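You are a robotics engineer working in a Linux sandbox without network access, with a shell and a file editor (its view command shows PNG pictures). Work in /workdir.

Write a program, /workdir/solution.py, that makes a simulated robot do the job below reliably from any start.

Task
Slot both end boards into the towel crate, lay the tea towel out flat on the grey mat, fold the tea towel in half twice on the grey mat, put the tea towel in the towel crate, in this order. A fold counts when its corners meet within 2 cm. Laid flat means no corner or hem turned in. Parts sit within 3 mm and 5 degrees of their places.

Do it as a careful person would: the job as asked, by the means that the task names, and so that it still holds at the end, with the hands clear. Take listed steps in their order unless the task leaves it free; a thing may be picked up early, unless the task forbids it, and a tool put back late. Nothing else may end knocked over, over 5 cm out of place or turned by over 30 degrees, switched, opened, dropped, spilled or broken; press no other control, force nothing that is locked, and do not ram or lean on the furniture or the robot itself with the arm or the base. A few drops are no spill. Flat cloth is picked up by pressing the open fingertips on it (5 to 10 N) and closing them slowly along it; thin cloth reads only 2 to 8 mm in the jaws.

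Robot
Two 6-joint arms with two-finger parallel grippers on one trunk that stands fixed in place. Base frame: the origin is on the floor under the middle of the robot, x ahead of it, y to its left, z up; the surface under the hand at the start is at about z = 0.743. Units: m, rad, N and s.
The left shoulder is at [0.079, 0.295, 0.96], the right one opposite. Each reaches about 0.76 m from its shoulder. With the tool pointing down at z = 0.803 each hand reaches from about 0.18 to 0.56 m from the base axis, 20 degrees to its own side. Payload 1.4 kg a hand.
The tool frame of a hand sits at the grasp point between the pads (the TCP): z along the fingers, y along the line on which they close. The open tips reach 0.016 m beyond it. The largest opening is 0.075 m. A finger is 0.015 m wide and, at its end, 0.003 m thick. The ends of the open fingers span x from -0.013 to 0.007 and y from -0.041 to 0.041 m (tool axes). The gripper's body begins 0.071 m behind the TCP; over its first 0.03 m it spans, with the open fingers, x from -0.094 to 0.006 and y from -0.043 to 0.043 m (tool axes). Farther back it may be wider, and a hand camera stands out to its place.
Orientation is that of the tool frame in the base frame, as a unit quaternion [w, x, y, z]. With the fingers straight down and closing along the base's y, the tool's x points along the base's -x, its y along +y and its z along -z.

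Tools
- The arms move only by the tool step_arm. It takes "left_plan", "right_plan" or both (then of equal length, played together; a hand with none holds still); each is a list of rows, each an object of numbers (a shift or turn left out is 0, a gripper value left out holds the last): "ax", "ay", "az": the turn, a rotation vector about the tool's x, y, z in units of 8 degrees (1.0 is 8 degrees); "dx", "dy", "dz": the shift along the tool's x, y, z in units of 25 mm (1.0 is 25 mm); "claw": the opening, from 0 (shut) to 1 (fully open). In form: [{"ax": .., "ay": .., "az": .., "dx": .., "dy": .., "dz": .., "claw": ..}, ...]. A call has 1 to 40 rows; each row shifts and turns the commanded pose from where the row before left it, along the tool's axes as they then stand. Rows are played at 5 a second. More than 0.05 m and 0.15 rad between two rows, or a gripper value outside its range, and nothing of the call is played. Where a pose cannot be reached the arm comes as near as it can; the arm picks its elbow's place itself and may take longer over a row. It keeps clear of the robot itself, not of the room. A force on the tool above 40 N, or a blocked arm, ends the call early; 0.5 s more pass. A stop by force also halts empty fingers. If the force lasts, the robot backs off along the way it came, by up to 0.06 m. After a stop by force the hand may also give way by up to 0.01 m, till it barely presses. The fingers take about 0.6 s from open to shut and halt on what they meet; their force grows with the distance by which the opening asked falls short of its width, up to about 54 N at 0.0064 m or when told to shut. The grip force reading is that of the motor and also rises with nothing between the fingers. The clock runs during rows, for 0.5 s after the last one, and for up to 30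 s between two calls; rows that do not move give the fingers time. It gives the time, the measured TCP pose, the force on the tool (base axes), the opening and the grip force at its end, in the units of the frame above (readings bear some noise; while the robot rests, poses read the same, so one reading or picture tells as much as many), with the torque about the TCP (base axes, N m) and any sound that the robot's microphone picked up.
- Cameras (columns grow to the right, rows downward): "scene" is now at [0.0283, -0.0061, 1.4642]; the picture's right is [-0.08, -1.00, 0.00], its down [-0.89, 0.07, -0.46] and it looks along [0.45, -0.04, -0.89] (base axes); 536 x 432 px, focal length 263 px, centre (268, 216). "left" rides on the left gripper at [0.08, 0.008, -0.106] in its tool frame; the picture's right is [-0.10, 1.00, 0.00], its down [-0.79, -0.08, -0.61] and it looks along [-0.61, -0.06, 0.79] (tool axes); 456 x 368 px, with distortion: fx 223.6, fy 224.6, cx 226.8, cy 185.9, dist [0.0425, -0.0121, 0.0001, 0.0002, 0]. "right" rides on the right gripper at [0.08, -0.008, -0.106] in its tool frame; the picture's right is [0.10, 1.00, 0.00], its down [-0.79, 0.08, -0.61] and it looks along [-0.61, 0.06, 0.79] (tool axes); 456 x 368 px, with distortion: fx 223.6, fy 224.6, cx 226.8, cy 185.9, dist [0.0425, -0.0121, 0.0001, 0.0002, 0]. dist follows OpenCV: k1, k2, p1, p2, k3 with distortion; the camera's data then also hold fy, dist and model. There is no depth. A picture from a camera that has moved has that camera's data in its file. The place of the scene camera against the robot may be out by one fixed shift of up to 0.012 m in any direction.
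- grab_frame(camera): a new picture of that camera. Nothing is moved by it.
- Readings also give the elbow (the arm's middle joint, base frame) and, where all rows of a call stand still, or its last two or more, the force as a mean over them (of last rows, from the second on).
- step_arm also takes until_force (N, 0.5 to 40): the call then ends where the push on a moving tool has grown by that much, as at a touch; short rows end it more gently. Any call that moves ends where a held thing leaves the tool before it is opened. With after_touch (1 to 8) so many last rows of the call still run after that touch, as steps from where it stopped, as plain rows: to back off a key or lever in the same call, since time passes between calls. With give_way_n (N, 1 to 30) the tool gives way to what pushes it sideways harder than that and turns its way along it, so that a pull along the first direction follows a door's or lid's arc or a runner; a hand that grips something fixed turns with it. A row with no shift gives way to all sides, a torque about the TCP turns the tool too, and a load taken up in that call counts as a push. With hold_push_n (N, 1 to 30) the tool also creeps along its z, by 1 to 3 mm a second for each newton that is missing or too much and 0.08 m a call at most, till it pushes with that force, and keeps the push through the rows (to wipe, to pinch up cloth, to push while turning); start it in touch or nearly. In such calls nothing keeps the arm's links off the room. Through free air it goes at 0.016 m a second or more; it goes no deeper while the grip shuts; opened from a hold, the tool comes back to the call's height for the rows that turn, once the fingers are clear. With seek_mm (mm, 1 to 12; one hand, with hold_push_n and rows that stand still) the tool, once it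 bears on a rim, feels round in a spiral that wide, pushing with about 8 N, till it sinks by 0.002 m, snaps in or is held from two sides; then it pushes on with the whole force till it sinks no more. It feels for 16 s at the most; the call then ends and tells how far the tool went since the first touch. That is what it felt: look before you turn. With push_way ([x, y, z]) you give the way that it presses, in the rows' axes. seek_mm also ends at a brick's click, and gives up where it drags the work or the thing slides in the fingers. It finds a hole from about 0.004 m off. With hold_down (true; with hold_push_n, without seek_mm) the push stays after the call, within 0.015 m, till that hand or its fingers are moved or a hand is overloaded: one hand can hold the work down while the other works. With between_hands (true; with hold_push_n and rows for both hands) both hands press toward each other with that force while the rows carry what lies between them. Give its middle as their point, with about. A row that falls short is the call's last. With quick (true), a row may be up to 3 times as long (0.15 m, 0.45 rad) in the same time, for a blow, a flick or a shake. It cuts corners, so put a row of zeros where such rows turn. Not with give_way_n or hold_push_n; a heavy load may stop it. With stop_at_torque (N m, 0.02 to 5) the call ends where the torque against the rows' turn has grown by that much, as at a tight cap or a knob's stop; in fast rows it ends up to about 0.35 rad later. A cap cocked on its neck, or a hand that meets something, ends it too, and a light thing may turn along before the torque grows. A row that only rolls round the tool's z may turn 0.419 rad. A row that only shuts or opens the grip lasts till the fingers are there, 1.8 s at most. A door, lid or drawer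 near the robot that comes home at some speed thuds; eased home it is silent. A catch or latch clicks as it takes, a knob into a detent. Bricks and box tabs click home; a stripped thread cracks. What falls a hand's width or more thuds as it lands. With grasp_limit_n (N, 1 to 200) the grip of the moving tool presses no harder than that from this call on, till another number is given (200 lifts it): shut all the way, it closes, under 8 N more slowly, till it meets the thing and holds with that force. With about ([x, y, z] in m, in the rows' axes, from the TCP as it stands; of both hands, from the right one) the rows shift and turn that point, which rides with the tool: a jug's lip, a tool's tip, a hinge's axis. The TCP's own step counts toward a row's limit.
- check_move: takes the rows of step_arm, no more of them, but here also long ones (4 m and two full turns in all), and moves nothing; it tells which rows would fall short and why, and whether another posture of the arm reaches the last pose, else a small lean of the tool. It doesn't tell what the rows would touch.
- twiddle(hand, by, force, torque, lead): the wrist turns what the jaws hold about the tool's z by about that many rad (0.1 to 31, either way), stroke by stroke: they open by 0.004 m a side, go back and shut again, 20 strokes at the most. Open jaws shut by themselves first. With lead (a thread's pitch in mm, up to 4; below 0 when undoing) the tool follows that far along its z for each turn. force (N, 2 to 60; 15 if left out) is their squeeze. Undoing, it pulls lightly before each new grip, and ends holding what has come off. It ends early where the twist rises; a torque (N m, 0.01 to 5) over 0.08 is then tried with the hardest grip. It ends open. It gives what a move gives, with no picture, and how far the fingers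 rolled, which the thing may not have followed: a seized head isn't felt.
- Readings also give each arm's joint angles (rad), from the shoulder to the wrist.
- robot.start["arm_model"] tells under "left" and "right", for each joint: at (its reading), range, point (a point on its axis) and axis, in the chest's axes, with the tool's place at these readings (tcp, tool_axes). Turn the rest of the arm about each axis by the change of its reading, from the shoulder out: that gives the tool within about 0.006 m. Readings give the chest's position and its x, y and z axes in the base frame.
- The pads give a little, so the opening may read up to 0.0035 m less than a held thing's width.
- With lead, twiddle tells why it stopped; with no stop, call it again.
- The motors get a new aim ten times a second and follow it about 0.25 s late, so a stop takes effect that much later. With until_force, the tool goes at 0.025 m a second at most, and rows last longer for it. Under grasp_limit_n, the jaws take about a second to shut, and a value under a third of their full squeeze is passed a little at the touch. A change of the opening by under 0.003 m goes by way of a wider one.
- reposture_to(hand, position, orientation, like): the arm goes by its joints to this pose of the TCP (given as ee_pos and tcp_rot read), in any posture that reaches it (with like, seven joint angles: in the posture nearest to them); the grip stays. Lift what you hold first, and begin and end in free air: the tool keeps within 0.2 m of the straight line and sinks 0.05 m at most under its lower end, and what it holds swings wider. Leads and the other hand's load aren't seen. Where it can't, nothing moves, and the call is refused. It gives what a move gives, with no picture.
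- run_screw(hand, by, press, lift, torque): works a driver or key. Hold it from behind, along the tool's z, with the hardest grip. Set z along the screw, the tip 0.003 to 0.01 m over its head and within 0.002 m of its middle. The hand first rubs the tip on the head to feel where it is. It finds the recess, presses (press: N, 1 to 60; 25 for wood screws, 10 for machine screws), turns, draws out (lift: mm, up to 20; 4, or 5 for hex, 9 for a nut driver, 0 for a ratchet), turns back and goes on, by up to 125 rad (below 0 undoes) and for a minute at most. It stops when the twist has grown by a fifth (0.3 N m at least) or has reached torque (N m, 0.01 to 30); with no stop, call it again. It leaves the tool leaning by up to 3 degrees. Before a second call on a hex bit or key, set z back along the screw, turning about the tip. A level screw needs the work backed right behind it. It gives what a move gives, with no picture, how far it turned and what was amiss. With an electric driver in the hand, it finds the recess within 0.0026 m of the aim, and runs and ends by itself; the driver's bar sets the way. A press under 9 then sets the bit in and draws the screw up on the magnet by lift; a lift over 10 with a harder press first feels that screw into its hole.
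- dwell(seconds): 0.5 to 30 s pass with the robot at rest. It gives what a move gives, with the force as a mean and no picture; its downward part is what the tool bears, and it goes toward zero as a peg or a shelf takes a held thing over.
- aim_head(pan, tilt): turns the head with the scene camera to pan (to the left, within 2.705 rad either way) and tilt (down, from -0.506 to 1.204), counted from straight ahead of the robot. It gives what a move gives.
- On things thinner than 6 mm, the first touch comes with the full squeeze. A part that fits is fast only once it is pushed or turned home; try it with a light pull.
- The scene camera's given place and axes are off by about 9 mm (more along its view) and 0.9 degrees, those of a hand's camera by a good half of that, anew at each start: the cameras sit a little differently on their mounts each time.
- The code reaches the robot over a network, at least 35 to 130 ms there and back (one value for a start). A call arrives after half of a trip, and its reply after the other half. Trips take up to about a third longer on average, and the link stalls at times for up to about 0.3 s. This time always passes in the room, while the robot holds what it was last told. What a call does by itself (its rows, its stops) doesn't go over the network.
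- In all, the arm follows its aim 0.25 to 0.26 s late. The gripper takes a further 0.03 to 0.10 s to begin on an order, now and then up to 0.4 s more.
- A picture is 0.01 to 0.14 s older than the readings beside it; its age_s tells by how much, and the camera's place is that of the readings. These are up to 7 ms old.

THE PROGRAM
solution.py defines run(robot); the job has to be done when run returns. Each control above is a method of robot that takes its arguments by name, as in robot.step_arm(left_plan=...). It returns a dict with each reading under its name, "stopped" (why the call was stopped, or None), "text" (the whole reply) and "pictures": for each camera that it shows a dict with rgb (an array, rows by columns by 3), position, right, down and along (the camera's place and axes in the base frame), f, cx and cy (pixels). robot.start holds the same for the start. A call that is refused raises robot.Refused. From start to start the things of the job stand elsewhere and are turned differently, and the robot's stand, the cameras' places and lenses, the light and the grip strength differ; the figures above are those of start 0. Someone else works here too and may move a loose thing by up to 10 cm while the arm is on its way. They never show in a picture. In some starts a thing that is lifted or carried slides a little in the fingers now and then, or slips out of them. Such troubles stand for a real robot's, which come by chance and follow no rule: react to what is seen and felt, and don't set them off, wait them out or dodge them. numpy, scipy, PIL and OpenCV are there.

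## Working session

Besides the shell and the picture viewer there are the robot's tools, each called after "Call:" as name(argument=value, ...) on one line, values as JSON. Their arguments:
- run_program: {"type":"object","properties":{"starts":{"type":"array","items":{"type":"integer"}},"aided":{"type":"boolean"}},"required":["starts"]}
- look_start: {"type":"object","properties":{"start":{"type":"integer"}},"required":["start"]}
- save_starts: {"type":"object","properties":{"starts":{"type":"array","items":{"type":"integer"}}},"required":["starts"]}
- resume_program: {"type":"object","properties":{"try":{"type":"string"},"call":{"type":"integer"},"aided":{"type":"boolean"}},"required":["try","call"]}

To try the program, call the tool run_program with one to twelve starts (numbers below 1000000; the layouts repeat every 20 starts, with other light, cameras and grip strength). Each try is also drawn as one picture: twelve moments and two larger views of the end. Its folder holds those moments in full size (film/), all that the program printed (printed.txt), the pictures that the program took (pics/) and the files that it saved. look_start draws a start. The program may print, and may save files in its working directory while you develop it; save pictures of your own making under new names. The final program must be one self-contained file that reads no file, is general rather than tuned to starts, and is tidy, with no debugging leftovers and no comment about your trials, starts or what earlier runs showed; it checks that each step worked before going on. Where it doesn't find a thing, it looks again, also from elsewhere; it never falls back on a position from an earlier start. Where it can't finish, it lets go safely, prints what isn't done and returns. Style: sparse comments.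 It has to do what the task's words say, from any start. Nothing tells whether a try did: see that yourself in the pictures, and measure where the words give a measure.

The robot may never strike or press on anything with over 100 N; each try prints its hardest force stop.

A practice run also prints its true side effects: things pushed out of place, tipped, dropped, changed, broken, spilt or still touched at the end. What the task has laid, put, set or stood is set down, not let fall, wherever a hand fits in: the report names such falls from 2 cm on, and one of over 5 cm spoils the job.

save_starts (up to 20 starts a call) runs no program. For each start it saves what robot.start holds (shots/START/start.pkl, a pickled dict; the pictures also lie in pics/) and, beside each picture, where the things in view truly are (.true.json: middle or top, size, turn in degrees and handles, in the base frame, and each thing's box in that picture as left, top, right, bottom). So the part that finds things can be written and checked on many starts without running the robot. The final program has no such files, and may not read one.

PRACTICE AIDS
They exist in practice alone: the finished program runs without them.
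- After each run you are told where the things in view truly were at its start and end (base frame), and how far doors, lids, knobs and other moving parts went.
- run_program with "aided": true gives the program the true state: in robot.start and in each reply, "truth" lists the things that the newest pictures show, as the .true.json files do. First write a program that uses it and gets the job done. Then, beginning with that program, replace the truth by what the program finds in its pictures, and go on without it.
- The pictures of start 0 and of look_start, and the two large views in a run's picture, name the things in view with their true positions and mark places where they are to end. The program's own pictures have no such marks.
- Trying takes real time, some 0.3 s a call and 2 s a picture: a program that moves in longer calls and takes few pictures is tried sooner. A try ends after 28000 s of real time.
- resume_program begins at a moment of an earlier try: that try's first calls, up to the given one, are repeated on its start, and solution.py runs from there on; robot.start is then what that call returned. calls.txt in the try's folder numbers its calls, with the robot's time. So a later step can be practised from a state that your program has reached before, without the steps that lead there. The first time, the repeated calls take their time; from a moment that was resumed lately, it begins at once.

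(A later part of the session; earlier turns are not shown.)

Call:
run_program(starts=[172,173,174,175,176,177,178,179,180,181,182,183], aided=true)

```text
start 172: the program ran to its end; ended at 1166 s after 573 calls; force stops 0; side effects: none; picture: runs/104_start172/film.png
truly, at the start (base frame, m): end board middle [0.289, 0.331, 0.778], turned -100.0 degrees; end board middle [0.338, 0.322, 0.778], turned -100.0 degrees; tea towel middle [0.498, 0.309, 0.759], its own corners [[0.451, 0.386, 0.741], [0.403, 0.274, 0.741], [0.595, 0.3, 0.741], [0.554, 0.376, 0.741]], 24% lying open; grey mat top [0.445, -0.07, 0.743], turned -90.0 degrees; towel crate top [0.405, -0.465, 0.748], turned -90.0 degrees; board rest middle [0.314, 0.326, 0.75], turned -100.0 degrees; towel crate middle [0.405, -0.465, 0.77], turned -90.0 degrees
truly, at the end (base frame, m): end board middle [0.24, -0.464, 0.781], turned 90.0 degrees; end board middle [0.57, -0.466, 0.781], turned -90.0 degrees; tea towel middle [0.377, -0.096, 0.75], its own corners [[0.54, -0.3, 0.744], [0.292, -0.237, 0.762], [0.287, 0.126, 0.744], [0.372, -0.1, 0.749]], 45% lying open; grey mat top [0.445, -0.07, 0.743], turned -90.0 degrees; towel crate top [0.405, -0.465, 0.748], turned -90.0 degrees; towel crate middle [0.405, -0.465, 0.77], turned -90.0 degrees; board rest middle [0.312, 0.327, 0.75], turned -100.0 degrees
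Not done: lay the towel out flat; fold it once; fold it twice; put it in the crate
! END 1166 spread 495 495
wall 2434 cpu 89

start 173: the program ran to its end; ended at 996 s after 515 calls; force stops 0; side effects: none; picture: runs/104_start173/film.png
truly, at the start (base frame, m): end board middle [0.277, 0.35, 0.778], turned -110.0 degrees; end board middle [0.324, 0.333, 0.778], turned -110.0 degrees; tea towel middle [0.498, 0.309, 0.759], its own corners [[0.451, 0.386, 0.741], [0.403, 0.274, 0.741], [0.595, 0.3, 0.741], [0.554, 0.376, 0.741]], 24% lying open; grey mat top [0.445, -0.07, 0.743], turned -90.0 degrees; towel crate top [0.405, -0.465, 0.748], turned -90.0 degrees; board rest middle [0.301, 0.342, 0.75], turned -110.0 degrees
truly, at the end (base frame, m): end board middle [0.24, -0.464, 0.781], turned 90.0 degrees; end board middle [0.569, -0.466, 0.781], turned -90.0 degrees; tea towel middle [0.402, -0.465, 0.752], its own corners [[0.476, -0.357, 0.753], [0.476, -0.359, 0.752], [0.475, -0.354, 0.749], [0.476, -0.366, 0.749]], 26% lying open; grey mat top [0.445, -0.07, 0.743], turned -90.0 degrees; towel crate top [0.405, -0.465, 0.748], turned -90.0 degrees; towel crate middle [0.405, -0.465, 0.77], turned -90.0 degrees; board rest middle [0.3, 0.342, 0.75], turned -110.0 degrees
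Done.
! END 996 spread 12 12
wall 1997 cpu 72

start 174: the program ran to its end; ended at 1162 s after 558 calls; force stops 0; side effects: none; picture: runs/104_start174/film.png
truly, at the start (base frame, m): end board middle [0.302, 0.314, 0.778], turned -90.0 degrees; end board middle [0.352, 0.315, 0.778], turned -90.0 degrees; tea towel middle [0.498, 0.309, 0.759], its own corners [[0.451, 0.386, 0.741], [0.403, 0.274, 0.741], [0.595, 0.3, 0.741], [0.554, 0.376, 0.741]], 24% lying open; grey mat top [0.445, -0.07, 0.743], turned -90.0 degrees; towel crate top [0.405, -0.465, 0.748], turned -90.0 degrees; board rest middle [0.327, 0.315, 0.75], turned -90.0 degrees
truly, at the end (base frame, m): end board middle [0.24, -0.465, 0.781], turned 90.0 degrees; end board middle [0.57, -0.465, 0.781], turned -90.0 degrees; tea towel middle [0.43, -0.064, 0.746], its own corners [[0.534, -0.27, 0.744], [0.538, -0.262, 0.744], [0.458, 0.167, 0.745], [0.458, 0.162, 0.744]], 50% lying open; grey mat top [0.445, -0.07, 0.743], turned -90.0 degrees; towel crate top [0.405, -0.465, 0.748], turned -90.0 degrees; towel crate middle [0.405, -0.465, 0.77], turned -90.0 degrees; board rest middle [0.324, 0.315, 0.75], turned -88.0 degrees
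Not done: fold it once; fold it twice; put it in the crate
! END 1162 spread 444 444
wall 2390 cpu 77

start 175: the program ran to its end; ended at 1015 s after 512 calls; force stops 0; side effects: none; picture: runs/104_start175/film.png
truly, at the start (base frame, m): end board middle [0.276, 0.369, 0.778], turned -85.0 degrees; end board middle [0.326, 0.374, 0.778], turned -85.0 degrees; tea towel middle [0.498, 0.309, 0.759], its own corners [[0.451, 0.386, 0.741], [0.403, 0.274, 0.741], [0.595, 0.3, 0.741], [0.554, 0.376, 0.741]], 24% lying open; grey mat top [0.445, -0.07, 0.743], turned -90.0 degrees; board rest middle [0.301, 0.372, 0.75], turned -85.0 degrees
truly, at the end (base frame, m): end board middle [0.24, -0.464, 0.781], turned 90.0 degrees; end board middle [0.57, -0.466, 0.781], turned -90.0 degrees; tea towel middle [0.407, -0.468, 0.752], its own corners [[0.486, -0.367, 0.757], [0.485, -0.364, 0.751], [0.486, -0.366, 0.751], [0.482, -0.366, 0.749]], 26% lying open; grey mat top [0.445, -0.07, 0.743], turned -90.0 degrees; towel crate top [0.405, -0.465, 0.748], turned -90.0 degrees; board rest middle [0.301, 0.372, 0.75], turned -85.0 degrees; towel crate middle [0.405, -0.465, 0.77], turned -90.0 degrees
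Done.
! END 1015 spread 4 9
wall 2257 cpu 75

start 176: the program ran to its end; ended at 1002 s after 508 calls; force stops 0; side effects: none; picture: runs/104_start176/film.png
truly, at the start (base frame, m): end board middle [0.285, 0.325, 0.778], turned -110.0 degrees; end board middle [0.332, 0.309, 0.778], turned -110.0 degrees; tea towel middle [0.498, 0.309, 0.759], its own corners [[0.451, 0.386, 0.741], [0.403, 0.274, 0.741], [0.595, 0.3, 0.741], [0.554, 0.376, 0.741]], 24% lying open; grey mat top [0.445, -0.07, 0.743], turned -90.0 degrees; towel crate top [0.405, -0.465, 0.748], turned -90.0 degrees; board rest middle [0.309, 0.317, 0.75], turned -110.0 degrees; towel crate middle [0.405, -0.465, 0.77], turned -90.0 degrees
truly, at the end (base frame, m): end board middle [0.24, -0.465, 0.781], turned 90.0 degrees; end board middle [0.57, -0.466, 0.781], turned -90.0 degrees; tea towel middle [0.41, -0.465, 0.753], its own corners [[0.497, -0.375, 0.759], [0.498, -0.374, 0.753], [0.5, -0.371, 0.751], [0.497, -0.371, 0.75]], 25% lying open; grey mat top [0.445, -0.07, 0.743], turned -90.0 degrees; towel crate top [0.405, -0.465, 0.748], turned -90.0 degrees; towel crate middle [0.405, -0.465, 0.77], turned -90.0 degrees; board rest middle [0.308, 0.317, 0.75], turned -109.0 degrees
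Done.
! END 1002 spread 5 10
wall 2089 cpu 68

start 177: the program ran to its end; ended at 766 s after 404 calls; force stops 0; side effects: none; picture: runs/104_start177/film.png
truly, at the start (base frame, m): end board middle [0.269, 0.319, 0.778], turned -80.0 degrees; end board middle [0.318, 0.328, 0.778], turned -80.0 degrees; tea towel middle [0.498, 0.309, 0.759], its own corners [[0.451, 0.386, 0.741], [0.403, 0.274, 0.741], [0.595, 0.3, 0.741], [0.554, 0.376, 0.741]], 24% lying open; grey mat top [0.445, -0.07, 0.743], turned -90.0 degrees; towel crate top [0.405, -0.465, 0.748], turned -90.0 degrees; board rest middle [0.294, 0.323, 0.75], turned -80.0 degrees
truly, at the end (base frame, m): end board middle [0.267, 0.317, 0.778], turned -78.0 degrees; end board middle [0.365, 0.011, 0.776], turned -54.0 degrees; tea towel middle [0.498, 0.309, 0.759], its own corners [[0.451, 0.386, 0.741], [0.403, 0.274, 0.741], [0.595, 0.3, 0.741], [0.554, 0.376, 0.741]], 24% lying open; towel crate top [0.405, -0.465, 0.748], turned -90.0 degrees; board rest middle [0.292, 0.322, 0.75], turned -78.0 degrees; towel crate middle [0.405, -0.465, 0.77], turned -90.0 degrees
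Not done: slot both end boards into the crate; lay the towel out flat; fold it once; fold it twice; put it in the crate
! END 766 spread 194 194
wall 825 cpu 70

start 178: the program ran to its end; ended at 885 s after 457 calls; force stops 0; side effects: none; picture: runs/104_start178/film.png
truly, at the start (base frame, m): end board middle [0.217, 0.347, 0.778], turned -95.0 degrees; end board middle [0.267, 0.343, 0.778], turned -95.0 degrees; tea towel middle [0.498, 0.309, 0.759], its own corners [[0.451, 0.386, 0.741], [0.403, 0.274, 0.741], [0.595, 0.3, 0.741], [0.554, 0.376, 0.741]], 24% lying open; grey mat top [0.445, -0.07, 0.743], turned -90.0 degrees; board rest middle [0.242, 0.345, 0.75], turned -95.0 degrees; towel crate middle [0.405, -0.465, 0.77], turned -90.0 degrees
truly, at the end (base frame, m): end board middle [0.237, -0.475, 0.781], turned 91.0 degrees; end board middle [0.568, -0.469, 0.781], turned -89.0 degrees; tea towel middle [0.401, -0.46, 0.753], its own corners [[0.478, -0.357, 0.751], [0.477, -0.36, 0.753], [0.48, -0.359, 0.749], [0.48, -0.359, 0.751]], 25% lying open; grey mat top [0.445, -0.07, 0.743], turned -90.0 degrees; towel crate top [0.402, -0.472, 0.748], turned -89.0 degrees; board rest middle [0.239, 0.346, 0.75], turned -92.0 degrees; towel crate middle [0.402, -0.472, 0.77], turned -89.0 degrees
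Done.
! END 884 spread 3 5
wall 1773 cpu 70

start 179: the program ran to its end; ended at 857 s after 434 calls; force stops 0; side effects: none; picture: runs/104_start179/film.png
truly, at the start (base frame, m): end board middle [0.251, 0.337, 0.778], turned -95.0 degrees; end board middle [0.301, 0.332, 0.778], turned -95.0 degrees; tea towel middle [0.498, 0.309, 0.759], its own corners [[0.451, 0.386, 0.741], [0.403, 0.274, 0.741], [0.595, 0.3, 0.741], [0.554, 0.376, 0.741]], 24% lying open; grey mat top [0.445, -0.07, 0.743], turned -90.0 degrees; towel crate top [0.405, -0.465, 0.748], turned -90.0 degrees; board rest middle [0.276, 0.335, 0.75], turned -95.0 degrees; towel crate middle [0.405, -0.465, 0.77], turned -90.0 degrees
truly, at the end (base frame, m): end board middle [0.24, -0.465, 0.781], turned 90.0 degrees; end board middle [0.57, -0.466, 0.781], turned -90.0 degrees; tea towel middle [0.406, -0.454, 0.753], its own corners [[0.477, -0.357, 0.749], [0.478, -0.352, 0.75], [0.472, -0.348, 0.749], [0.483, -0.354, 0.763]], 24% lying open; grey mat top [0.445, -0.07, 0.743], turned -90.0 degrees; towel crate top [0.405, -0.465, 0.748], turned -90.0 degrees; towel crate middle [0.405, -0.465, 0.77], turned -90.0 degrees; board rest middle [0.275, 0.335, 0.75], turned -95.0 degrees
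Done.
! END 857 spread 13 19
wall 1717 cpu 63

start 180: the program ran to its end; ended at 1216 s after 602 calls; force stops 0; side effects: none; picture: runs/104_start180/film.png
truly, at the start (base frame, m): end board middle [0.254, 0.306, 0.778], turned -67.0 degrees; end board middle [0.3, 0.326, 0.778], turned -67.0 degrees; tea towel middle [0.498, 0.309, 0.759], its own corners [[0.451, 0.386, 0.741], [0.403, 0.274, 0.741], [0.595, 0.3, 0.741], [0.554, 0.376, 0.741]], 24% lying open; grey mat top [0.445, -0.07, 0.743], turned -90.0 degrees; towel crate top [0.405, -0.465, 0.748], turned -90.0 degrees; board rest middle [0.277, 0.316, 0.75], turned -67.0 degrees
truly, at the end (base frame, m): end board middle [0.24, -0.464, 0.781], turned 90.0 degrees; end board middle [0.571, -0.465, 0.781], turned -90.0 degrees; tea towel middle [0.402, -0.466, 0.754], its own corners [[0.49, -0.362, 0.751], [0.481, -0.377, 0.753], [0.475, -0.363, 0.749], [0.477, -0.375, 0.75]], 26% lying open; grey mat top [0.445, -0.07, 0.743], turned -90.0 degrees; towel crate top [0.405, -0.465, 0.748], turned -90.0 degrees; towel crate middle [0.405, -0.465, 0.77], turned -90.0 degrees; board rest middle [0.276, 0.315, 0.75], turned -67.0 degrees
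Not done: put it in the crate
! END 1216 spread 18 18
wall 2626 cpu 82

start 181: the program ran to its end; ended at 1188 s after 621 calls; force stops 0; side effects: none; picture: runs/104_start181/film.png
truly, at the start (base frame, m): end board middle [0.223, 0.329, 0.778], turned -82.0 degrees; end board middle [0.273, 0.336, 0.778], turned -82.0 degrees; tea towel middle [0.498, 0.309, 0.759], its own corners [[0.451, 0.386, 0.741], [0.403, 0.274, 0.741], [0.595, 0.3, 0.741], [0.554, 0.376, 0.741]], 24% lying open; grey mat top [0.445, -0.07, 0.743], turned -90.0 degrees; towel crate top [0.405, -0.465, 0.748], turned -90.0 degrees; board rest middle [0.248, 0.332, 0.75], turned -82.0 degrees; towel crate middle [0.405, -0.465, 0.77], turned -90.0 degrees
truly, at the end (base frame, m): end board middle [0.239, -0.464, 0.781], turned 90.0 degrees; end board middle [0.57, -0.466, 0.781], turned -90.0 degrees; tea towel middle [0.428, -0.076, 0.745], its own corners [[0.581, -0.296, 0.744], [0.268, -0.293, 0.745], [0.271, 0.144, 0.745], [0.586, 0.139, 0.745]], 99% lying open; grey mat top [0.445, -0.07, 0.743], turned -90.0 degrees; towel crate top [0.404, -0.465, 0.748], turned -90.0 degrees; board rest middle [0.244, 0.332, 0.75], turned -79.0 degrees; towel crate middle [0.404, -0.465, 0.77], turned -90.0 degrees
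Not done: lay the towel out flat; fold it once; fold it twice; put it in the crate
! END 1188 spread 538 538
wall 2393 cpu 86

start 182: the program ran to its end; ended at 1182 s after 585 calls; force stops 0; side effects: none; picture: runs/104_start182/film.png
truly, at the start (base frame, m): end board middle [0.265, 0.355, 0.778], turned -102.0 degrees; end board middle [0.314, 0.344, 0.778], turned -102.0 degrees; tea towel middle [0.498, 0.309, 0.759], its own corners [[0.451, 0.386, 0.741], [0.403, 0.274, 0.741], [0.595, 0.3, 0.741], [0.554, 0.376, 0.741]], 24% lying open; grey mat top [0.445, -0.07, 0.743], turned -90.0 degrees; towel crate top [0.405, -0.465, 0.748], turned -90.0 degrees; board rest middle [0.29, 0.35, 0.75], turned -102.0 degrees; towel crate middle [0.405, -0.465, 0.77], turned -90.0 degrees
truly, at the end (base frame, m): end board middle [0.239, -0.465, 0.781], turned -90.0 degrees; end board middle [0.57, -0.464, 0.781], turned -90.0 degrees; tea towel middle [0.435, -0.06, 0.746], its own corners [[0.472, 0.165, 0.744], [0.435, 0.155, 0.747], [0.548, -0.254, 0.752], [0.545, -0.267, 0.744]], 52% lying open; grey mat top [0.445, -0.07, 0.743], turned -90.0 degrees; towel crate top [0.405, -0.465, 0.748], turned -90.0 degrees; board rest middle [0.278, 0.352, 0.75], turned -103.0 degrees; towel crate middle [0.405, -0.465, 0.77], turned -90.0 degrees
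Not done: fold it once; fold it twice; put it in the crate
! END 1182 spread 438 438
wall 2573 cpu 85

start 183: the program ran to its end; ended at 850 s after 425 calls; force stops 0; side effects: none; picture: runs/104_start183/film.png
truly, at the start (base frame, m): end board middle [0.29, 0.353, 0.778], turned -81.0 degrees; end board middle [0.339, 0.36, 0.778], turned -81.0 degrees; tea towel middle [0.498, 0.309, 0.759], its own corners [[0.451, 0.386, 0.741], [0.403, 0.274, 0.741], [0.595, 0.3, 0.741], [0.554, 0.376, 0.741]], 24% lying open; grey mat top [0.445, -0.07, 0.743], turned -90.0 degrees; towel crate top [0.405, -0.465, 0.748], turned -90.0 degrees; board rest middle [0.315, 0.357, 0.75], turned -81.0 degrees
truly, at the end (base frame, m): end board middle [0.24, -0.465, 0.781], turned 90.0 degrees; end board middle [0.57, -0.466, 0.781], turned 90.0 degrees; tea towel middle [0.398, -0.461, 0.752], its own corners [[0.475, -0.359, 0.758], [0.472, -0.357, 0.755], [0.469, -0.352, 0.756], [0.468, -0.353, 0.749]], 27% lying open; grey mat top [0.445, -0.07, 0.743], turned -90.0 degrees; towel crate top [0.405, -0.465, 0.748], turned -90.0 degrees; towel crate middle [0.405, -0.465, 0.77], turned -90.0 degrees; board rest middle [0.313, 0.356, 0.75], turned -81.0 degrees
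Done.
! END 850 spread 9 13
wall 1667 cpu 83
```

```bash
cd /workdir; head -40 runs/104_start177/out.txt | cut -c1-200; grep failed runs/104_start177/out.txt | cut -d']' -f2 | sort | uniq -c
```

```text
[21 24s] drift left [0.79]
[21 24s] drift right [0.8]
[23 29s]   fits [(0.86, [278, 339, 776]), (0.86, [328, 349, 776])]
[23 29s]   fits [(0.86, [328, 349, 776])]
[23 29s] boards [[278, 339, 776], [328, 349, 776]] [0, 1] [([269, 319, 778], -80.0, 0), ([318, 328, 778], -80.0, 0)]
[25 37s]   sight 0.0005 {'second board': (128, 0.84)} [([269, 319, 778], -80.0, 0), ([318, 328, 778], -80.0, 0)] [([405, -465, 748], -90.0, None)]
[29 43s] took left 0.0073 [-1, 0, 0]
[32 49s] stood [2, -1, -2] [4.5, -3.1, 0.9] [([267, 317, 778], -78.0, 0), ([378, 12, 777], -53.0, 1)]
[36 58s]   fits [(0.86, [276, 338, 776]), (0.48, [386, 32, 776]), (0.22, [527, -394, 784])]
[36 58s]   fits [(0.48, [386, 32, 776]), (0.22, [527, -394, 784])]
[36 58s] boards [[276, 338, 776], [386, 32, 776]] [0, 1] [([267, 317, 778], -78.0, 0), ([377, 12, 776], -53.0, 0)]
[38 66s]   sight 0.0005 {'second board': (101, 0.72)} [([267, 317, 778], -78.0, 0), ([377, 12, 776], -53.0, 0)] [([405, -465, 748], -90.0, None)]
[42 72s] took right 0.0076 [0, 0, 2]
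[45 78s]   sight 0.013 {'second board': (52, 0.48), 'crate': (145, 0.95)} [([267, 317, 778], -78.0, 0), ([541, -463, 852], -91.0, 13)] [([405, -465, 748], -90.0, None)]
[45 78s]   grip [-105, 0, 21] [-0.0648, 0.4125, 0.5429] [-2, 1, 0]
[46 80s]   ease (-3.5, 2.5, 4.5) (-14, -38) 0 [-2, 5, 7] [-4, 2, 3] [-13, -38] [([567, -453, 856], -90.0, 14)] [([405, -465, 748], -90.0, None)]
[47 82s]   ease (-3.5, 2.5, 4.5) (-7, -35) 0 [-2, 5, 9] [-4, 3, 5] [-6, -33] [([568, -453, 850], -91.0, 14)] [([405, -465, 748], -90.0, None)]
[48 83s]   ease (-3.5, 2.5, 4.5) (17, -13) 0 [-1, 4, 8] [-3, 4, 6] [15, -14] [([569, -455, 830], -91.0, 14)] [([405, -465, 748], -90.0, None)]
[48 83s]   ease (-3.5, -1.5, 4.5) (17, -13) 0 [-1, 4, 8] [-3, 4, 6] [15, -14] [([569, -455, 830], -91.0, 14)] [([405, -465, 748], -90.0, None)]
[50 84s]   ease (1.5, None, 4.5) (17, -13) 2 [4, 4, 7] [1, 1, 4] [18, -11] [([567, -459, 827], -91.0, 14)] [([405, -465, 748], -90.0, None)]
[51 85s]   ease (None, None, None) (17, 17) 0 [6, 4, 7] [2, 7, 6] [13, 3] [([569, -458, 824], -90.0, 14)] [([405, -465, 748], -90.0, None)]
[59 92s]   ease (None, None, -1.5) (17, 17) 7 [6, 4, -13] [4, 19, 6] [5, 3] [([573, -458, 827], -87.0, 18)] [([405, -465, 748], -90.0, None)]
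[60 93s]   ease (None, 0, 0) (30, 30) 0 [5, -14, -19] [2, 8, 1] [9, 4] [([573, -458, 827], -89.0, 6)] [([405, -465, 748], -90.0, None)]
[62 95s]   sight None {'second board': (54, 0.51), 'crate': (156, 0.93)} [([267, 317, 778], -78.0, 0), ([540, -450, 845], -89.0, 12)] [([405, -465, 748], -90.0, None)]
[62 95s] failed the second board has slid in the fingers
[65 102s] stood [2, 1, 2] [0.2, 0.6, 3.5] [([267, 317, 778], -78.0, 0), ([362, 23, 780], -54.0, 2)]
[69 112s]   fits [(1.0, [372, 43, 776]), (0.91, [379, 34, 776]), (0.85, [276, 338, 776]), (0.23, [528, -394, 783])]
[69 112s]   fits [(0.85, [276, 338, 776]), (0.23, [528, -394, 783])]
[69 112s] boards [[372, 43, 776], [276, 338, 776]] [0, 1] [([267, 317, 778], -78.0, 0), ([362, 23, 776], -54.0, 0)]
[71 120s]   sight 0.0005 {'first board': (102, 0.71)} [([267, 317, 778], -78.0, 0), ([362, 23, 776], -54.0, 0)] [([405, -465, 748], -90.0, None)]
[75 126s] took right 0.0075 [0, 0, 1]
[78 132s]   sight 0.014 {'first board': (51, 0.46), 'crate': (151, 0.96)} [([267, 317, 778], -78.0, 0), ([540, -463, 848], -91.0, 13)] [([405, -465, 748], -90.0, None)]
[78 132s]   grip [-112, 1, 20] [-0.1313, 0.2395, 0.3501] [-2, 2, 0]
[79 134s]   ease (-3.5, 2.5, 4.5) (-14, -38) 0 [-2, 5, 7] [-3, 3, 5] [-13, -37] [([568, -454, 856], -91.0, 14)] [([405, -465, 748], -90.0, None)]
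[80 135s]   ease (-3.5, 2.5, 4.5) (-7, -35) 0 [-3, 5, 7] [-5, 4, 5] [-6, -34] [([568, -452, 853], -90.0, 15)] [([405, -465, 748], -90.0, None)]
[81 136s]   ease (-3.5, 2.5, 4.5) (17, -13) 0 [-1, 4, 7] [-4, 2, 5] [16, -15] [([567, -453, 831], -91.0, 15)] [([405, -465, 748], -90.0, None)]
[81 136s]   ease (-3.5, -1.5, 4.5) (17, -13) 0 [-1, 4, 7] [-4, 2, 5] [16, -15] [([567, -453, 831], -91.0, 15)] [([405, -465, 748], -90.0, None)]
[85 140s]   ease (1.5, None, 4.5) (17, -13) 3 [5, 4, 9] [1, 1, 5] [19, -12] [([567, -458, 828], -91.0, 15)] [([405, -465, 748], -90.0, None)]
[86 140s]   ease (None, None, None) (17, 17) 0 [7, 4, 9] [3, 6, 8] [8, 2] [([569, -458, 827], -90.0, 14)] [([405, -465, 748], -90.0, None)]
[94 147s]   ease (None, None, -1.5) (17, 17) 7 [7, 4, -11] [5, 19, 8] [1, 1] [([574, -457, 830], -87.0, 18)] [([405, -465, 748], -90.0, None)]
     10  failed the first board has slid in the fingers
      1  failed the second board has slid in the fingers
```

```bash
cd /workdir; cat src/e_boards.py
```

```text
# ---------------------------------------------------------------- the end boards

ON_ITS_FACE = turn((np.pi / 2, 0, 0))
HALF_TURN = pose((0, 0, 0), turn(np.pi * UP))
LEAD = BOARD / 2 * (1, 0, -1)
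TRAIL = BOARD / 2 * (-1, 0, -1)
SEAT = CRATE[2] - PLANK
PROPPED = [(0, 0, 0), (0.026, 0, 0.22), (0.026, 0, -0.22), (0.01, 0.7, 0), (0.01, -0.7, 0), (SEAT, 0, 0)]


def whiteness(rgb):
    return np.maximum(rgb[..., 0] - 2.0 * np.ptp(rgb, axis=-1), 0)


def bright_bars(chart, allowed, width, count):
    """The middles and headings of the clearest white bars of a board's length and that width."""
    side = int(norm(chart.seen.shape))
    white = np.float32(np.minimum(whiteness(chart.rgb), 190) * chart.seen)
    long, wide = int(BOARD[0] / chart.step), int(width / chart.step)
    best, headings = np.zeros(white.shape, np.float32), np.zeros(white.shape)
    for degrees in np.arange(0, 180, 1.5 if wide < 10 else 5):
        warp = cv2.getRotationMatrix2D(np.float32(white.shape[::-1]) / 2, float(degrees), 1)
        warp[:, 2] += (side - np.array(white.shape[::-1])) / 2
        lines = cv2.blur(cv2.warpAffine(white, warp, (side, side)), (long, 1))
        beside = (np.roll(lines, wide // 2 + 3, 0) + np.roll(lines, -(wide // 2 + 3), 0)) / 2
        score = cv2.erode(lines, np.ones(((wide - 2) * 3 // 4 | 1, 1))) - 0.8 * beside
        score = cv2.warpAffine(score, warp, white.shape[::-1], flags=cv2.WARP_INVERSE_MAP | cv2.INTER_LINEAR) * allowed
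        headings[score > best] = np.radians(90 - degrees)
        best = np.maximum(best, score)
    for _ in range(count):
        cell = np.unravel_index(best.argmax(), best.shape)
        if best[cell] < 35:
            return
        middle, way = chart.points[cell], level(headings[cell])
        yield middle, headings[cell]
        offsets = chart.points - middle
        best[(np.abs(offsets @ way) < BOARD[0]) & (np.abs(offsets @ np.cross(UP, way)) < 0.012 + width)] = 0


def upright(frame):
    return abs(frame[2, 2]) > 0.65


def tilted(frame):
    return np.abs(frame[2, :3]).max() < 0.99


def levelled(frame, z):
    """A board's frame at that height, with its long edges level."""
    along = frame[:3, 0]
    return pose(at(frame[:3, 3], z), turn(np.arcsin(along[2]) * unit(np.cross(UP, along))) @ frame[:3, :3])


def edge_grip(along, lean):
    """A hand on a board's top edge, in the board's frame; its camera is over the leading end."""
    return pose((along, 0, BOARD[2] / 2 - 0.009), downward(np.pi, lean, 0.0))


SLOTTING_GRIP = edge_grip(0.043, np.radians(28))
CARRYING_GRIPS = [edge_grip(along, lean) for along in (0.03, 0.0, -0.03) for lean in (0.15, 0.0, -0.2, 0.35, -0.4)]
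FACE_GRIP = pose((-0.045, TIP - BOARD[1] / 2 - 0.002, 0), ON_ITS_FACE.T @ downward(np.pi))


def in_slot(offsets, depths, roll):
    """A board in a slot's frame; offsets: along, and across at either end; depths: of its two lower corners."""
    along, lead, trail = offsets
    rotation = turn(UP * (lead - trail) / BOARD[0]) @ turn((0, (depths[0] - depths[1]) / BOARD[0], 0)) @ turn((roll, 0, 0))
    return pose((LEAD[0] + along, lead, -depths[0]) - rotation @ LEAD, rotation)


class Joiner:
    """Brings the boards from their rest by way of the mat into the slots of the crate."""

    STANDING = np.array([0.012, 0.008, 0.0002, 0.01, 0.001, 0.04])
    LYING = np.array([0.012, 0.006, 0.012, 0.08, 0.05, 0.05])
    IN_HAND = np.array([0.006, 0.001, 0.0002, 0.003, 0.003, 0.01])
    ROLL = 0.25

    def __init__(self, world):
        self.world, self.body = world, world.body
        self.part = self.hand = self.grip = self.offsets = None

    def paleness(self, view, frame):
        """The share of a board at that place which has a board's colour in the picture."""
        in_crate = self.world.within("crate", frame[:3, 3], CRATE[:2] / 2)
        heights = np.full(5, 0.5) if in_crate and upright(frame) else np.linspace(-0.1, 0.42, 5)
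        spots = np.array(list(itertools.product(np.linspace(-0.46, 0.46, 16), (0,), heights))) * BOARD
        pixels = view.project(apply(frame, spots))
        rgb = sample(view.smooth, pixels)[sample(view.hidden, pixels, cv2.BORDER_CONSTANT, 1) == 0]
        pale = (np.ptp(rgb, axis=1) < 0.22 * rgb.max(1)) & (rgb.min(1) > 95) & (rgb[:, 0] < 1.12 * rgb[:, 1])
        return pale.sum() / max(len(pale), 20)

    def guesses(self, view):
        """Where boards may be: in the slots, on the mat, or standing, lying or propped on the crate where white bars show."""
        world = self.world
        yield from (self.spot(), *(shifted(slot, UP * (BOARD[2] / 2 - SEAT)) for slot in self.slots()))
        for rotation, height, width, count in ((np.eye(3), BOARD[2], BOARD[1], 12), (ON_ITS_FACE, BOARD[1], BOARD[2], 5)):
            chart = Chart(view, MAT_Z + height, world.frames["table"][:3, 3], TABLE[::-1], 0.002)
            allowed = world.within("table", view.on_level(chart.pixels, TABLE_Z), TABLE / 2 - 0.025)
            for middle, angle in bright_bars(chart, allowed, width, count):
                ground = TABLE_Z + PLANK if world.within("crate", middle, CRATE[:2] / 2) else MAT_Z
                for rise, roll, pitch in PROPPED[:None if world.within("crate", middle, CRATE[:2] / 2 + 0.1) else 1]:
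                    centre = view.on_level(view.project(middle), ground + rise + height) - UP * height / 2
                    yield pose(centre, turn(angle * UP) @ turn((roll, pitch, 0)) @ rotation)

    def find(self):
        """Looks over the table; returns the boards that show."""
        world = self.world
        self.body.park()
        view = world.overview()
        for part in BOARDS:
            world.frames.pop(part, None)
        world.find_crate(view)
        guesses, found = [guess for guess in self.guesses(view) if self.paleness(view, guess) > 0.1], []
        for part in BOARDS:
            fits = []
            for guess in guesses:
                world.frames[part] = guess
                fit = world.refine(view, {part: self.freedom(guess)}, (3, 2, 1.5))
                frame = fit.frames[part]
                if all(norm(apply(inverse(world.frames[other]), frame[:3, 3]) / (5, 1, 2)) > 0.03 for other in found):
                    unlikely = 0.1 * tilted(guess) + 0.2 * (guess[2, 3] > 0.8)
                    fits.append((fit.share(part) * self.paleness(view, frame) ** 2 - unlikely, frame))
            fits.sort(key=lambda option: -option[0])
            note('  fits', [(round(float(a), 2), mm(f[:3, 3])) for a, f in fits if a > .15])
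            if not fits or fits[0][0] < 0.3:
                world.frames.pop(part, None)
                break
            world.frames[part] = fits[0][1]
            world.cover(view, apply(fits[0][1], np.array(list(itertools.product((-0.5, 0.5), repeat=3))) * BOARD * (1, 1, 0.8)))
            found.append(part)
        return found

    def freedom(self, frame):
        return self.STANDING if upright(frame) and not tilted(frame) else self.LYING

    def slots(self):
        """The frames of both slots at the crate's rim, the farther first, with y pointing out of the crate."""
        slots = [self.world.frames["crate"] @ pose((side * SLOT_X, 0, CRATE[2]), turn(-side * np.pi / 2 * UP)) for side in (-1, 1)]
        return sorted(slots, key=lambda slot: -slot[0, 3])

    def seated(self, part, slot):
        ends = apply(inverse(slot) @ self.world.frames[part], [(side * BOARD[0] / 2, 0, 0) for side in (-1, 1)])
        off = np.abs(ends + (0, 0, SEAT - BOARD[2] / 2)) - (BOARD[0] / 2, 0, 0)
        return upright(self.world.frames[part]) and (np.abs(off) < (0.025, 0.008, 0.008)).all()

    @staticmethod
    def overhang(view, frame):
        """How far the leading end of a standing board shows beyond that of its frame; None if it does not show."""
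        reach = np.arange(-0.03, 0.04, 0.0005)
        pixels = view.project(apply(frame, BOARD / 2 * (1, 0, 1) + np.outer(reach, (1, 0, 0))))
        rgb = sample(view.smooth, pixels)
        beyond = (rgb < 0.75 * np.median(rgb[:10], axis=0)).any(1) & (sample(view.hidden, pixels, cv2.BORDER_CONSTANT, 1) == 0)
        return reach[beyond][0] if beyond.any() and upright(frame) else None

    def sight(self, hand, part, loose, starts):
        """Refits a board and other loose parts in a hand's camera, as seen from that hand; tells whether its end shows."""
        world, fits = self.world, []
        view = world.peek(hand)
        for world.frames[part] in starts:
            fits.append(world.refine(view, loose, (12, 6, 3, 2)))
        fit = max(fits, key=lambda fit: fit.share() * fit.count())
        overhang = self.overhang(view, fit.frames[part])
        if overhang is not None:
            world.frames = fit.frames | {part: fit.frames[part] @ pose((overhang, 0, 0))}
            fit = world.refine(view, loose, (3, 2))
        note('  sight', overhang, {part: (fit.count(part), round(float(fit.share(part)), 2)) for part in loose}, truth_of('end board'), truth_of('towel crate')[:1])
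        back = self.body.tool(hand) @ world.mount[hand] @ inverse(view.pose)
        for thing in loose:
            if fit.count(thing) < 15 or fit.share(thing) < 0.25:
                raise Failed(f"the {thing} is not where it was expected")
            world.frames[thing] = back @ fit.frames[thing]
        return overhang is not None

    def grip_for(self, hand, place, grips):
        """The roomiest of these grips on a board at that place, whichever way round the board is taken."""
        body, options = self.body, []
        for flip, spin, grip in itertools.product((0, np.pi), (np.eye(4), HALF_TURN), grips):
            frame = place @ pose((0, 0, 0), turn((flip, 0, 0))) @ spin
            tools = [shifted(frame @ grip, UP * rise) for rise in (0, 0.06)]
            if tools[0][2, 2] < -0.5:
                room = min(min(body.room(hand, tool) - 0.03, 10 * body.off_trunk(hand, tool, 0.016), 0.1) for tool in tools)
                options.append((room * (2 + SIDE[hand] * frame[1, 0]), frame, grip))
        room, frame, grip = max(options, key=lambda option: option[0], default=(-1, None, None))
        return (frame, grip) if room > 0 else None

    def take(self, hand, part, frame, grip):
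        self.body.travel({hand: shifted(frame @ grip, UP * 0.06)}, width=0.05)
        starts = [shifted(frame, across * np.cross(UP, frame[:3, 0])) for across in (0, 0.009, -0.009, 0.018, -0.018)]
        self.sight(hand, part, {part: self.freedom(frame)}, starts)
        self.clasp(hand, part, grip, UP, 0.03 if upright(frame) else OPENING)

    def clasp(self, hand, part, grip, back, width):
        body, frame = self.body, self.world.frames[part]
        goal = shifted(frame @ grip, -body.astray(hand))
        width += np.clip(2 * body.off_trunk(hand, goal, width) - 0.004, -0.015, 0)
        body.jaws({hand: width})
        body.move(hand, shifted(goal, back * 0.035), speed=0.05)
        body.move(hand, goal, speed=0.05)
        body.step({hand: [(goal, share * width) for share in (0.75, 0.5, 0.3, 0, 0)]})
        note('took', hand, body.width(hand), mm((body.tool(hand) - frame @ grip)[:3, 3]))
        if body.width(hand) < 0.003:
            raise Failed(f"the {hand} hand has missed the {part}")
        self.part, self.hand = part, hand
        self.grip = shifted(grip, ((inverse(frame) @ body.tool(hand)) - grip)[:3, 3] * (1 - np.abs(grip[:3, 1])))

    def held(self):
        if self.body.width(self.hand) < 0.003:
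            raise Failed(f"the {self.part} has slipped out of the hand")
        self.world.frames[self.part] = self.body.tool(self.hand) @ inverse(self.grip)
        return self.world.frames[self.part]

    def bring(self, *frames, speed=0.15):
        foot = apply(inverse(self.grip), (LEAD + TRAIL) / 2)
        self.body.move(self.hand, *(self.body.in_reach(self.hand, frame @ self.grip, foot) for frame in frames), speed=speed)
        return self.held()

    def carry(self, goal):
        arm = self.body.arms[self.hand]
        start, end = (pose(at(frame[:3, 3], max(frame[2, 3], 0.862)), frame[:3, :3]) for frame in (self.held(), goal))
        self.bring(start, speed=0.08)
        postures = np.linspace(arm.joints(start @ self.grip), arm.joints(end @ self.grip), 7)
        between = [arm.forward(joints) @ inverse(self.grip) for joints in postures]
        return self.bring(*(levelled(frame, end[2, 3]) for frame in between[1:-1]), end, goal)

    def release(self, hand, back=UP):
        body = self.body
        here = body.tool(hand)
        body.step({hand: [(here, None)] + [(here, body.width(hand) + more) for more in (0, 0.0025, 0.0055, 0.0055, 0.013, 0.023)]})
        if hand == self.hand:
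            self.hand = None
        body.move(hand, body.in_reach(hand, shifted(here, back * 0.05)), speed=0.08)

    def hand_over(self):
        """Tilts a board that is held across its face, so that the other hand can take it by its edge."""
        giver, taker = self.hand, OTHER[self.hand]
        offered = pose((0.42, 0.0, 0.88), downward(0.0, np.pi / 4, -SIDE[giver] * np.pi / 2))
        frame, grip = self.grip_for(taker, self.carry(offered @ inverse(self.grip)), [edge_grip(0.04, 0.0)]) or (None, None)
        if frame is None:
            raise Failed(f"the {self.part} cannot be handed over")
        self.world.frames[self.part] = frame
        self.body.travel({taker: shifted(frame @ grip, 0.08 * frame[:3, 2])})
        self.clasp(taker, self.part, grip, frame[:3, 2], 0.04)
        self.release(giver, -offered[:3, 2])
        self.body.park([giver])

    def spot(self):
        """Where a board on the mat is within reach of either hand."""
        return pose(at(self.world.frames["mat"][:3, 3] + (-0.08, 0.08, 0), MAT_Z + BOARD[2] / 2), turn(2.2 * UP))

    def set_down(self):
        body, hand = self.body, self.hand
        lying = pose((0, 0, (BOARD[1] - BOARD[2]) / 2), ON_ITS_FACE) if body.width(hand) > 0.03 else np.eye(4)
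        goal = max((self.spot() @ spin @ lying for spin in (np.eye(4), HALF_TURN)),
                   key=lambda frame: min(body.room(hand, frame @ self.grip), 0.08) - 0.01 * gap(frame @ self.grip, body.tool(hand))[1])
        self.carry(shifted(goal, UP * 0.015))
        self.bring(shifted(goal, -UP * body.sink(hand, 2)), speed=0.03)
        note('stood', mm((self.held() - goal)[:3, 3]), body.force(hand), truth_of('end board'))
        self.release(hand)

    def ease(self, slot, wanted, depths, roll, steps=1, until=None):
        """Presses the board toward these depths and works it sideways to the wanted offsets, or till a corner has dropped in."""
        for _ in range(steps):
            ends = apply(inverse(slot) @ self.held(), [LEAD, TRAIL])
            error = np.nan_to_num(np.array(wanted, float) / 1000 - (ends[0, 0] - LEAD[0], *ends[:, 1]))
            if steps > 1 and (np.abs(error).max() < 0.0008 or until is not None and ends[until, 2] < -0.0065):
                break
            self.offsets += error.clip(-0.0025, 0.0025) if steps > 1 else error
            self.bring(slot @ in_slot(self.offsets, np.array(depths) / 1000, roll), speed=0.03)
        ends = apply(inverse(slot) @ self.held(), [LEAD, TRAIL])
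        note('  ease', wanted, depths, _, mm(self.offsets), mm([ends[0, 0] - LEAD[0], *ends[:, 1]]), mm(-ends[:, 2]), [t for t in truth_of('end board') if norm(np.array(t[0]) / 1000 - slot[:3, 3]) < .1], truth_of('towel crate')[:1])
        return ends

    def feel_in(self, slot, sweep):
        """Leans the board onto one lower edge and wipes first its leading corner, then the trailing one, into the slots."""
        self.ease(slot, (-3.5, sweep + 1, sweep + 3), (-14, -38), self.ROLL)
        self.ease(slot, (-3.5, sweep + 1, sweep + 3), (-7, -35), self.ROLL)
        self.ease(slot, (-3.5, sweep + 1, sweep + 3), (17, -13), self.ROLL)
        self.ease(slot, (-3.5, -sweep, sweep + 3), (17, -13), self.ROLL, 8, until=0)
        self.ease(slot, (sweep, None, sweep + 3), (17, -13), self.ROLL, 4)
        self.offsets[0] += 0.0015 * sweep
        self.ease(slot, (None, None, None), (17, 17), self.ROLL)
        self.ease(slot, (None, None, -sweep), (17, 17), self.ROLL, 8, until=1)
        self.offsets[0] -= 0.001
        if self.ease(slot, (None, 0, 0), (30, 30), 0.0)[:, 2].max() > -0.012:
            return False
        home = 1000 * (SEAT + self.body.sink(self.hand, 10))
        self.offsets /= 2
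        ends = self.ease(slot, (None, None, None), (home, home), 0.0)
        return ends[:, 2].max() < 0.01 - SEAT and np.abs(ends[:, 1]).max() < 0.009

    def insert(self, number):
        body, hand = self.body, self.hand
        hover = in_slot((0, -0.022, -0.022), (-0.02, -0.02), self.ROLL)
        self.carry(self.slots()[number] @ hover)
        for sweep in (1.5, 2.5, 4):
            if not self.sight(hand, self.part, {self.part: self.IN_HAND, "crate": 0.008 * World.SLIDING}, [self.held()]):
                raise Failed(f"the {self.part} has slid in the fingers")
            self.grip = inverse(self.world.frames[self.part]) @ body.tool(hand)
            note('  grip', mm(10 * (self.grip - SLOTTING_GRIP)[:3, 3]), np.degrees(turn_vector(self.grip[:3, :3] @ SLOTTING_GRIP[:3, :3].T)), mm(body.astray(hand)))
            slot = self.slots()[number]
            ends = apply(inverse(slot) @ body.aim(hand) @ inverse(self.grip), [LEAD, TRAIL])
            self.offsets = np.array([ends[0, 0] - LEAD[0], *ends[:, 1]])
            if self.feel_in(slot, sweep):
                return self.release(hand)
            self.bring(slot @ in_slot(self.offsets, (-0.015, -0.015), 0), slot @ hover, speed=0.05)
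        raise Failed(f"the {self.part} does not find its slots")

    def advance(self):
        """Does the next thing that is due; True once both boards sit in the crate."""
        parts, slots = self.find(), self.slots()
        free = [number for number, slot in enumerate(slots) if not any(self.seated(part, slot) for part in parts)]
        loose = [part for part in parts if not any(self.seated(part, slot) for slot in slots)]
        note('boards', [mm(self.world.frames[part][:3, 3]) for part in parts], free, truth_of('end board'))
        if not free:
            return True
        if not loose:
            raise Unseen("no loose board is to be seen")
        part = min(loose, key=lambda part: self.world.frames[part][1, 3] - self.world.frames[part][0, 3])
        place = self.world.frames[part]
        hold = self.grip_for("right", place, [SLOTTING_GRIP])
        if hold:
            self.take("right", part, *hold)
            self.insert(free[0])
            return False
        for hand in HANDS:
            grips = [grip for grip in CARRYING_GRIPS if self.grip_for(hand, self.spot(), [grip])]
            hold = self.grip_for(hand, place, grips if upright(place) else [FACE_GRIP])
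            if hold:
                self.take(hand, part, *hold)
                if not upright(place):
                    self.hand_over()
                self.set_down()
                return False
        raise Failed(f"the {part} is out of reach")

    def put_down(self):
        try:
            if self.hand and self.body.width(self.hand) > 0.003:
                self.body.park([OTHER[self.hand]])
                self.set_down()
        finally:
            self.hand = None
```

```bash
cd /workdir; cat > tmp/t114.py <<'E'
import pickle,cv2,numpy as np
L=pickle.load(open('runs/104_start177/log.pkl','rb')); M=pickle.load(open('runs/104_start176/log.pkl','rb'))
ims=[list(l[i][2]['pictures'].values())[0]['rgb'][...,::-1] for l,i in ((L,25),(L,38),(L,45),(L,62),(M,38),(M,45))]
cv2.imwrite('tmp/v.png',np.vstack([np.hstack(ims[:3]),np.hstack(ims[3:])]))
E
./py tmp/t114.py; grep -h -E "sight|grip \[" runs/104_start177/out.txt | cut -c1-90 | sed -n 5,22p; echo; grep -h -E "sight.*'crate'" runs/104_*/out.txt runs/099_*/out.txt | awk '{print $4}' | sort -g | uniq -c | tr '\n' ' '; echo;  grep -h -E "sight" runs/104_*/out.txt runs/099_*/out.txt | grep -v "'crate'"| awk '{print $4}' | sort -g | uniq -c | tr '\n' ' '
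```

```text
[62 95s]   sight None {'second board': (54, 0.51), 'crate': (156, 0.93)} [([267, 317, 778]
[71 120s]   sight 0.0005 {'first board': (102, 0.71)} [([267, 317, 778], -78.0, 0), ([362,
[78 132s]   sight 0.014 {'first board': (51, 0.46), 'crate': (151, 0.96)} [([267, 317, 778
[78 132s]   grip [-112, 1, 20] [-0.1313, 0.2395, 0.3501] [-2, 2, 0]
[97 150s]   sight None {'first board': (53, 0.49), 'crate': (159, 0.94)} [([267, 317, 778]
[106 174s]   sight None {'first board': (102, 1.0)} [([267, 317, 778], -78.0, 0), ([326, -
[129 224s]   sight 0.0 {'first board': (124, 0.87)} [([267, 317, 778], -78.0, 0), ([370, 1
[136 236s]   sight 0.008 {'first board': (53, 0.51), 'crate': (151, 0.97)} [([267, 317, 77
[136 236s]   grip [-59, 1, 0] [-0.2999, 0.1736, 0.3574] [-1, 3, 0]
[155 254s]   sight 0.0095 {'first board': (56, 0.49), 'crate': (152, 0.94)} [([267, 317, 7
[155 254s]   grip [-128, 0, -3] [-0.2484, 0.1023, 0.2695] [-1, 3, 0]
[173 271s]   sight None {'first board': (53, 0.47), 'crate': (159, 0.93)} [([267, 317, 778
[182 296s]   sight None {'first board': (102, 1.0)} [([267, 317, 778], -78.0, 0), ([330, -
[205 346s]   sight 0.0005 {'first board': (95, 0.68)} [([267, 317, 778], -78.0, 0), ([369,
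[212 358s]   sight 0.014 {'first board': (55, 0.5), 'crate': (154, 0.94)} [([267, 317, 778
[212 358s]   grip [-143, 1, 44] [-0.0712, 0.1566, 0.4349] [-2, 4, 0]
[229 374s]   sight None {'first board': (53, 0.48), 'crate': (156, 0.9)} [([267, 317, 778]
[238 398s]   sight None {'first board': (103, 1.0)} [([267, 317, 778], -78.0, 0), ([328, -

     11 None      36 0.0      31 0.0005       1 0.008       1 0.0095       1 0.011       1 0.013       2 0.014 
     17 None       1 -0.0125       1 -0.0065       1 -0.005      56 0.0      51 0.0005 
```

View /workdir/tmp/v.png

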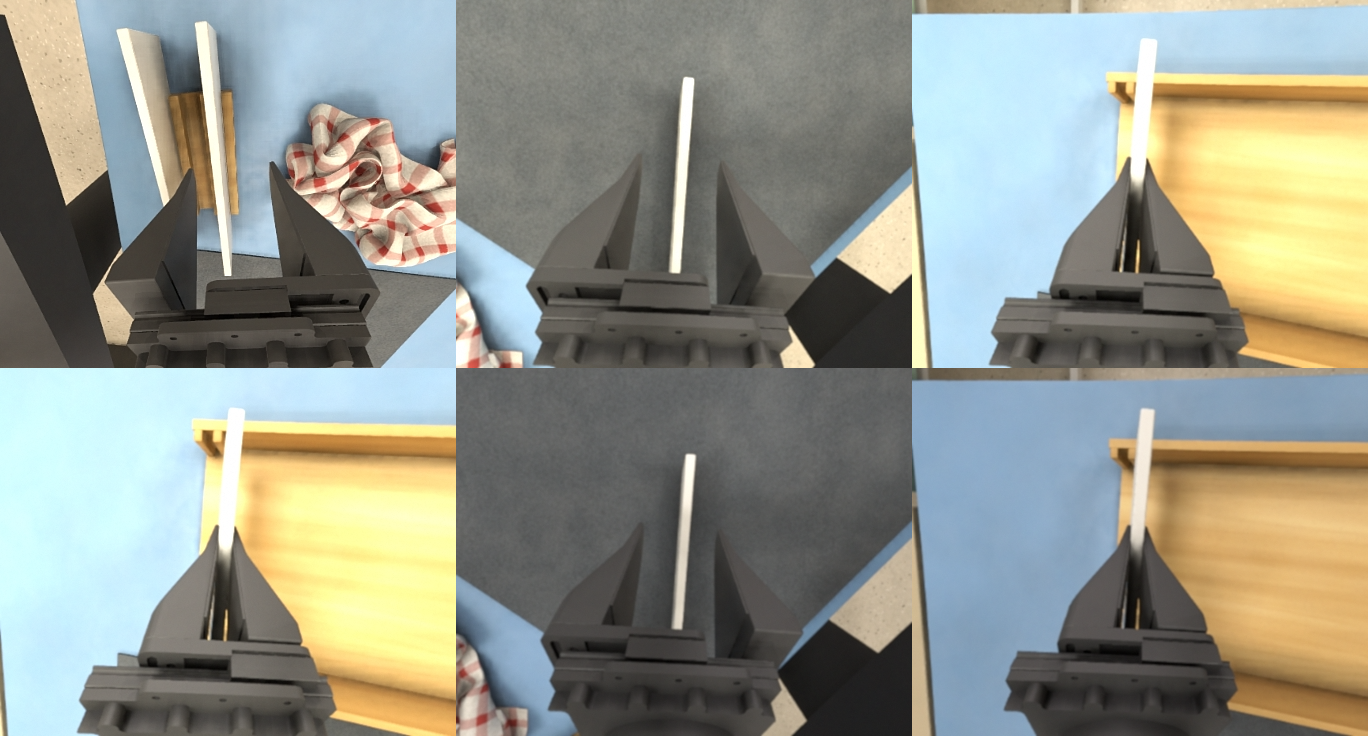

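Call:
save_starts(starts=[300,301,302,303,304,305,306,307,308,309,310,311,312,313,314,315,316,317,318,319])

```text
shots/300: start.pkl, pics/000_scene.true.json, pics/000_right.true.json, pics/000_left.true.json
shots/301: start.pkl, pics/000_scene.true.json, pics/000_right.true.json, pics/000_left.true.json
shots/302: start.pkl, pics/000_scene.true.json, pics/000_right.true.json, pics/000_left.true.json
shots/303: start.pkl, pics/000_scene.true.json, pics/000_right.true.json, pics/000_left.true.json
shots/304: start.pkl, pics/000_scene.true.json, pics/000_right.true.json, pics/000_left.true.json
shots/305: start.pkl, pics/000_scene.true.json, pics/000_right.true.json, pics/000_left.true.json
shots/306: start.pkl, pics/000_scene.true.json, pics/000_right.true.json, pics/000_left.true.json
shots/307: start.pkl, pics/000_scene.true.json, pics/000_right.true.json, pics/000_left.true.json
shots/308: start.pkl, pics/000_scene.true.json, pics/000_right.true.json, pics/000_left.true.json
shots/309: start.pkl, pics/000_scene.true.json, pics/000_right.true.json, pics/000_left.true.json
shots/310: start.pkl, pics/000_scene.true.json, pics/000_right.true.json, pics/000_left.true.json
shots/311: start.pkl, pics/000_scene.true.json, pics/000_right.true.json, pics/000_left.true.json
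shots/312: start.pkl, pics/000_scene.true.json, pics/000_right.true.json, pics/000_left.true.json
shots/313: start.pkl, pics/000_scene.true.json, pics/000_right.true.json, pics/000_left.true.json
shots/314: start.pkl, pics/000_scene.true.json, pics/000_right.true.json, pics/000_left.true.json
shots/315: start.pkl, pics/000_scene.true.json, pics/000_right.true.json, pics/000_left.true.json
shots/316: start.pkl, pics/000_scene.true.json, pics/000_right.true.json, pics/000_left.true.json
shots/317: start.pkl, pics/000_scene.true.json, pics/000_right.true.json, pics/000_left.true.json
shots/318: start.pkl, pics/000_scene.true.json, pics/000_right.true.json, pics/000_left.true.json
shots/319: start.pkl, pics/000_scene.true.json, pics/000_right.true.json, pics/000_left.true.json
```

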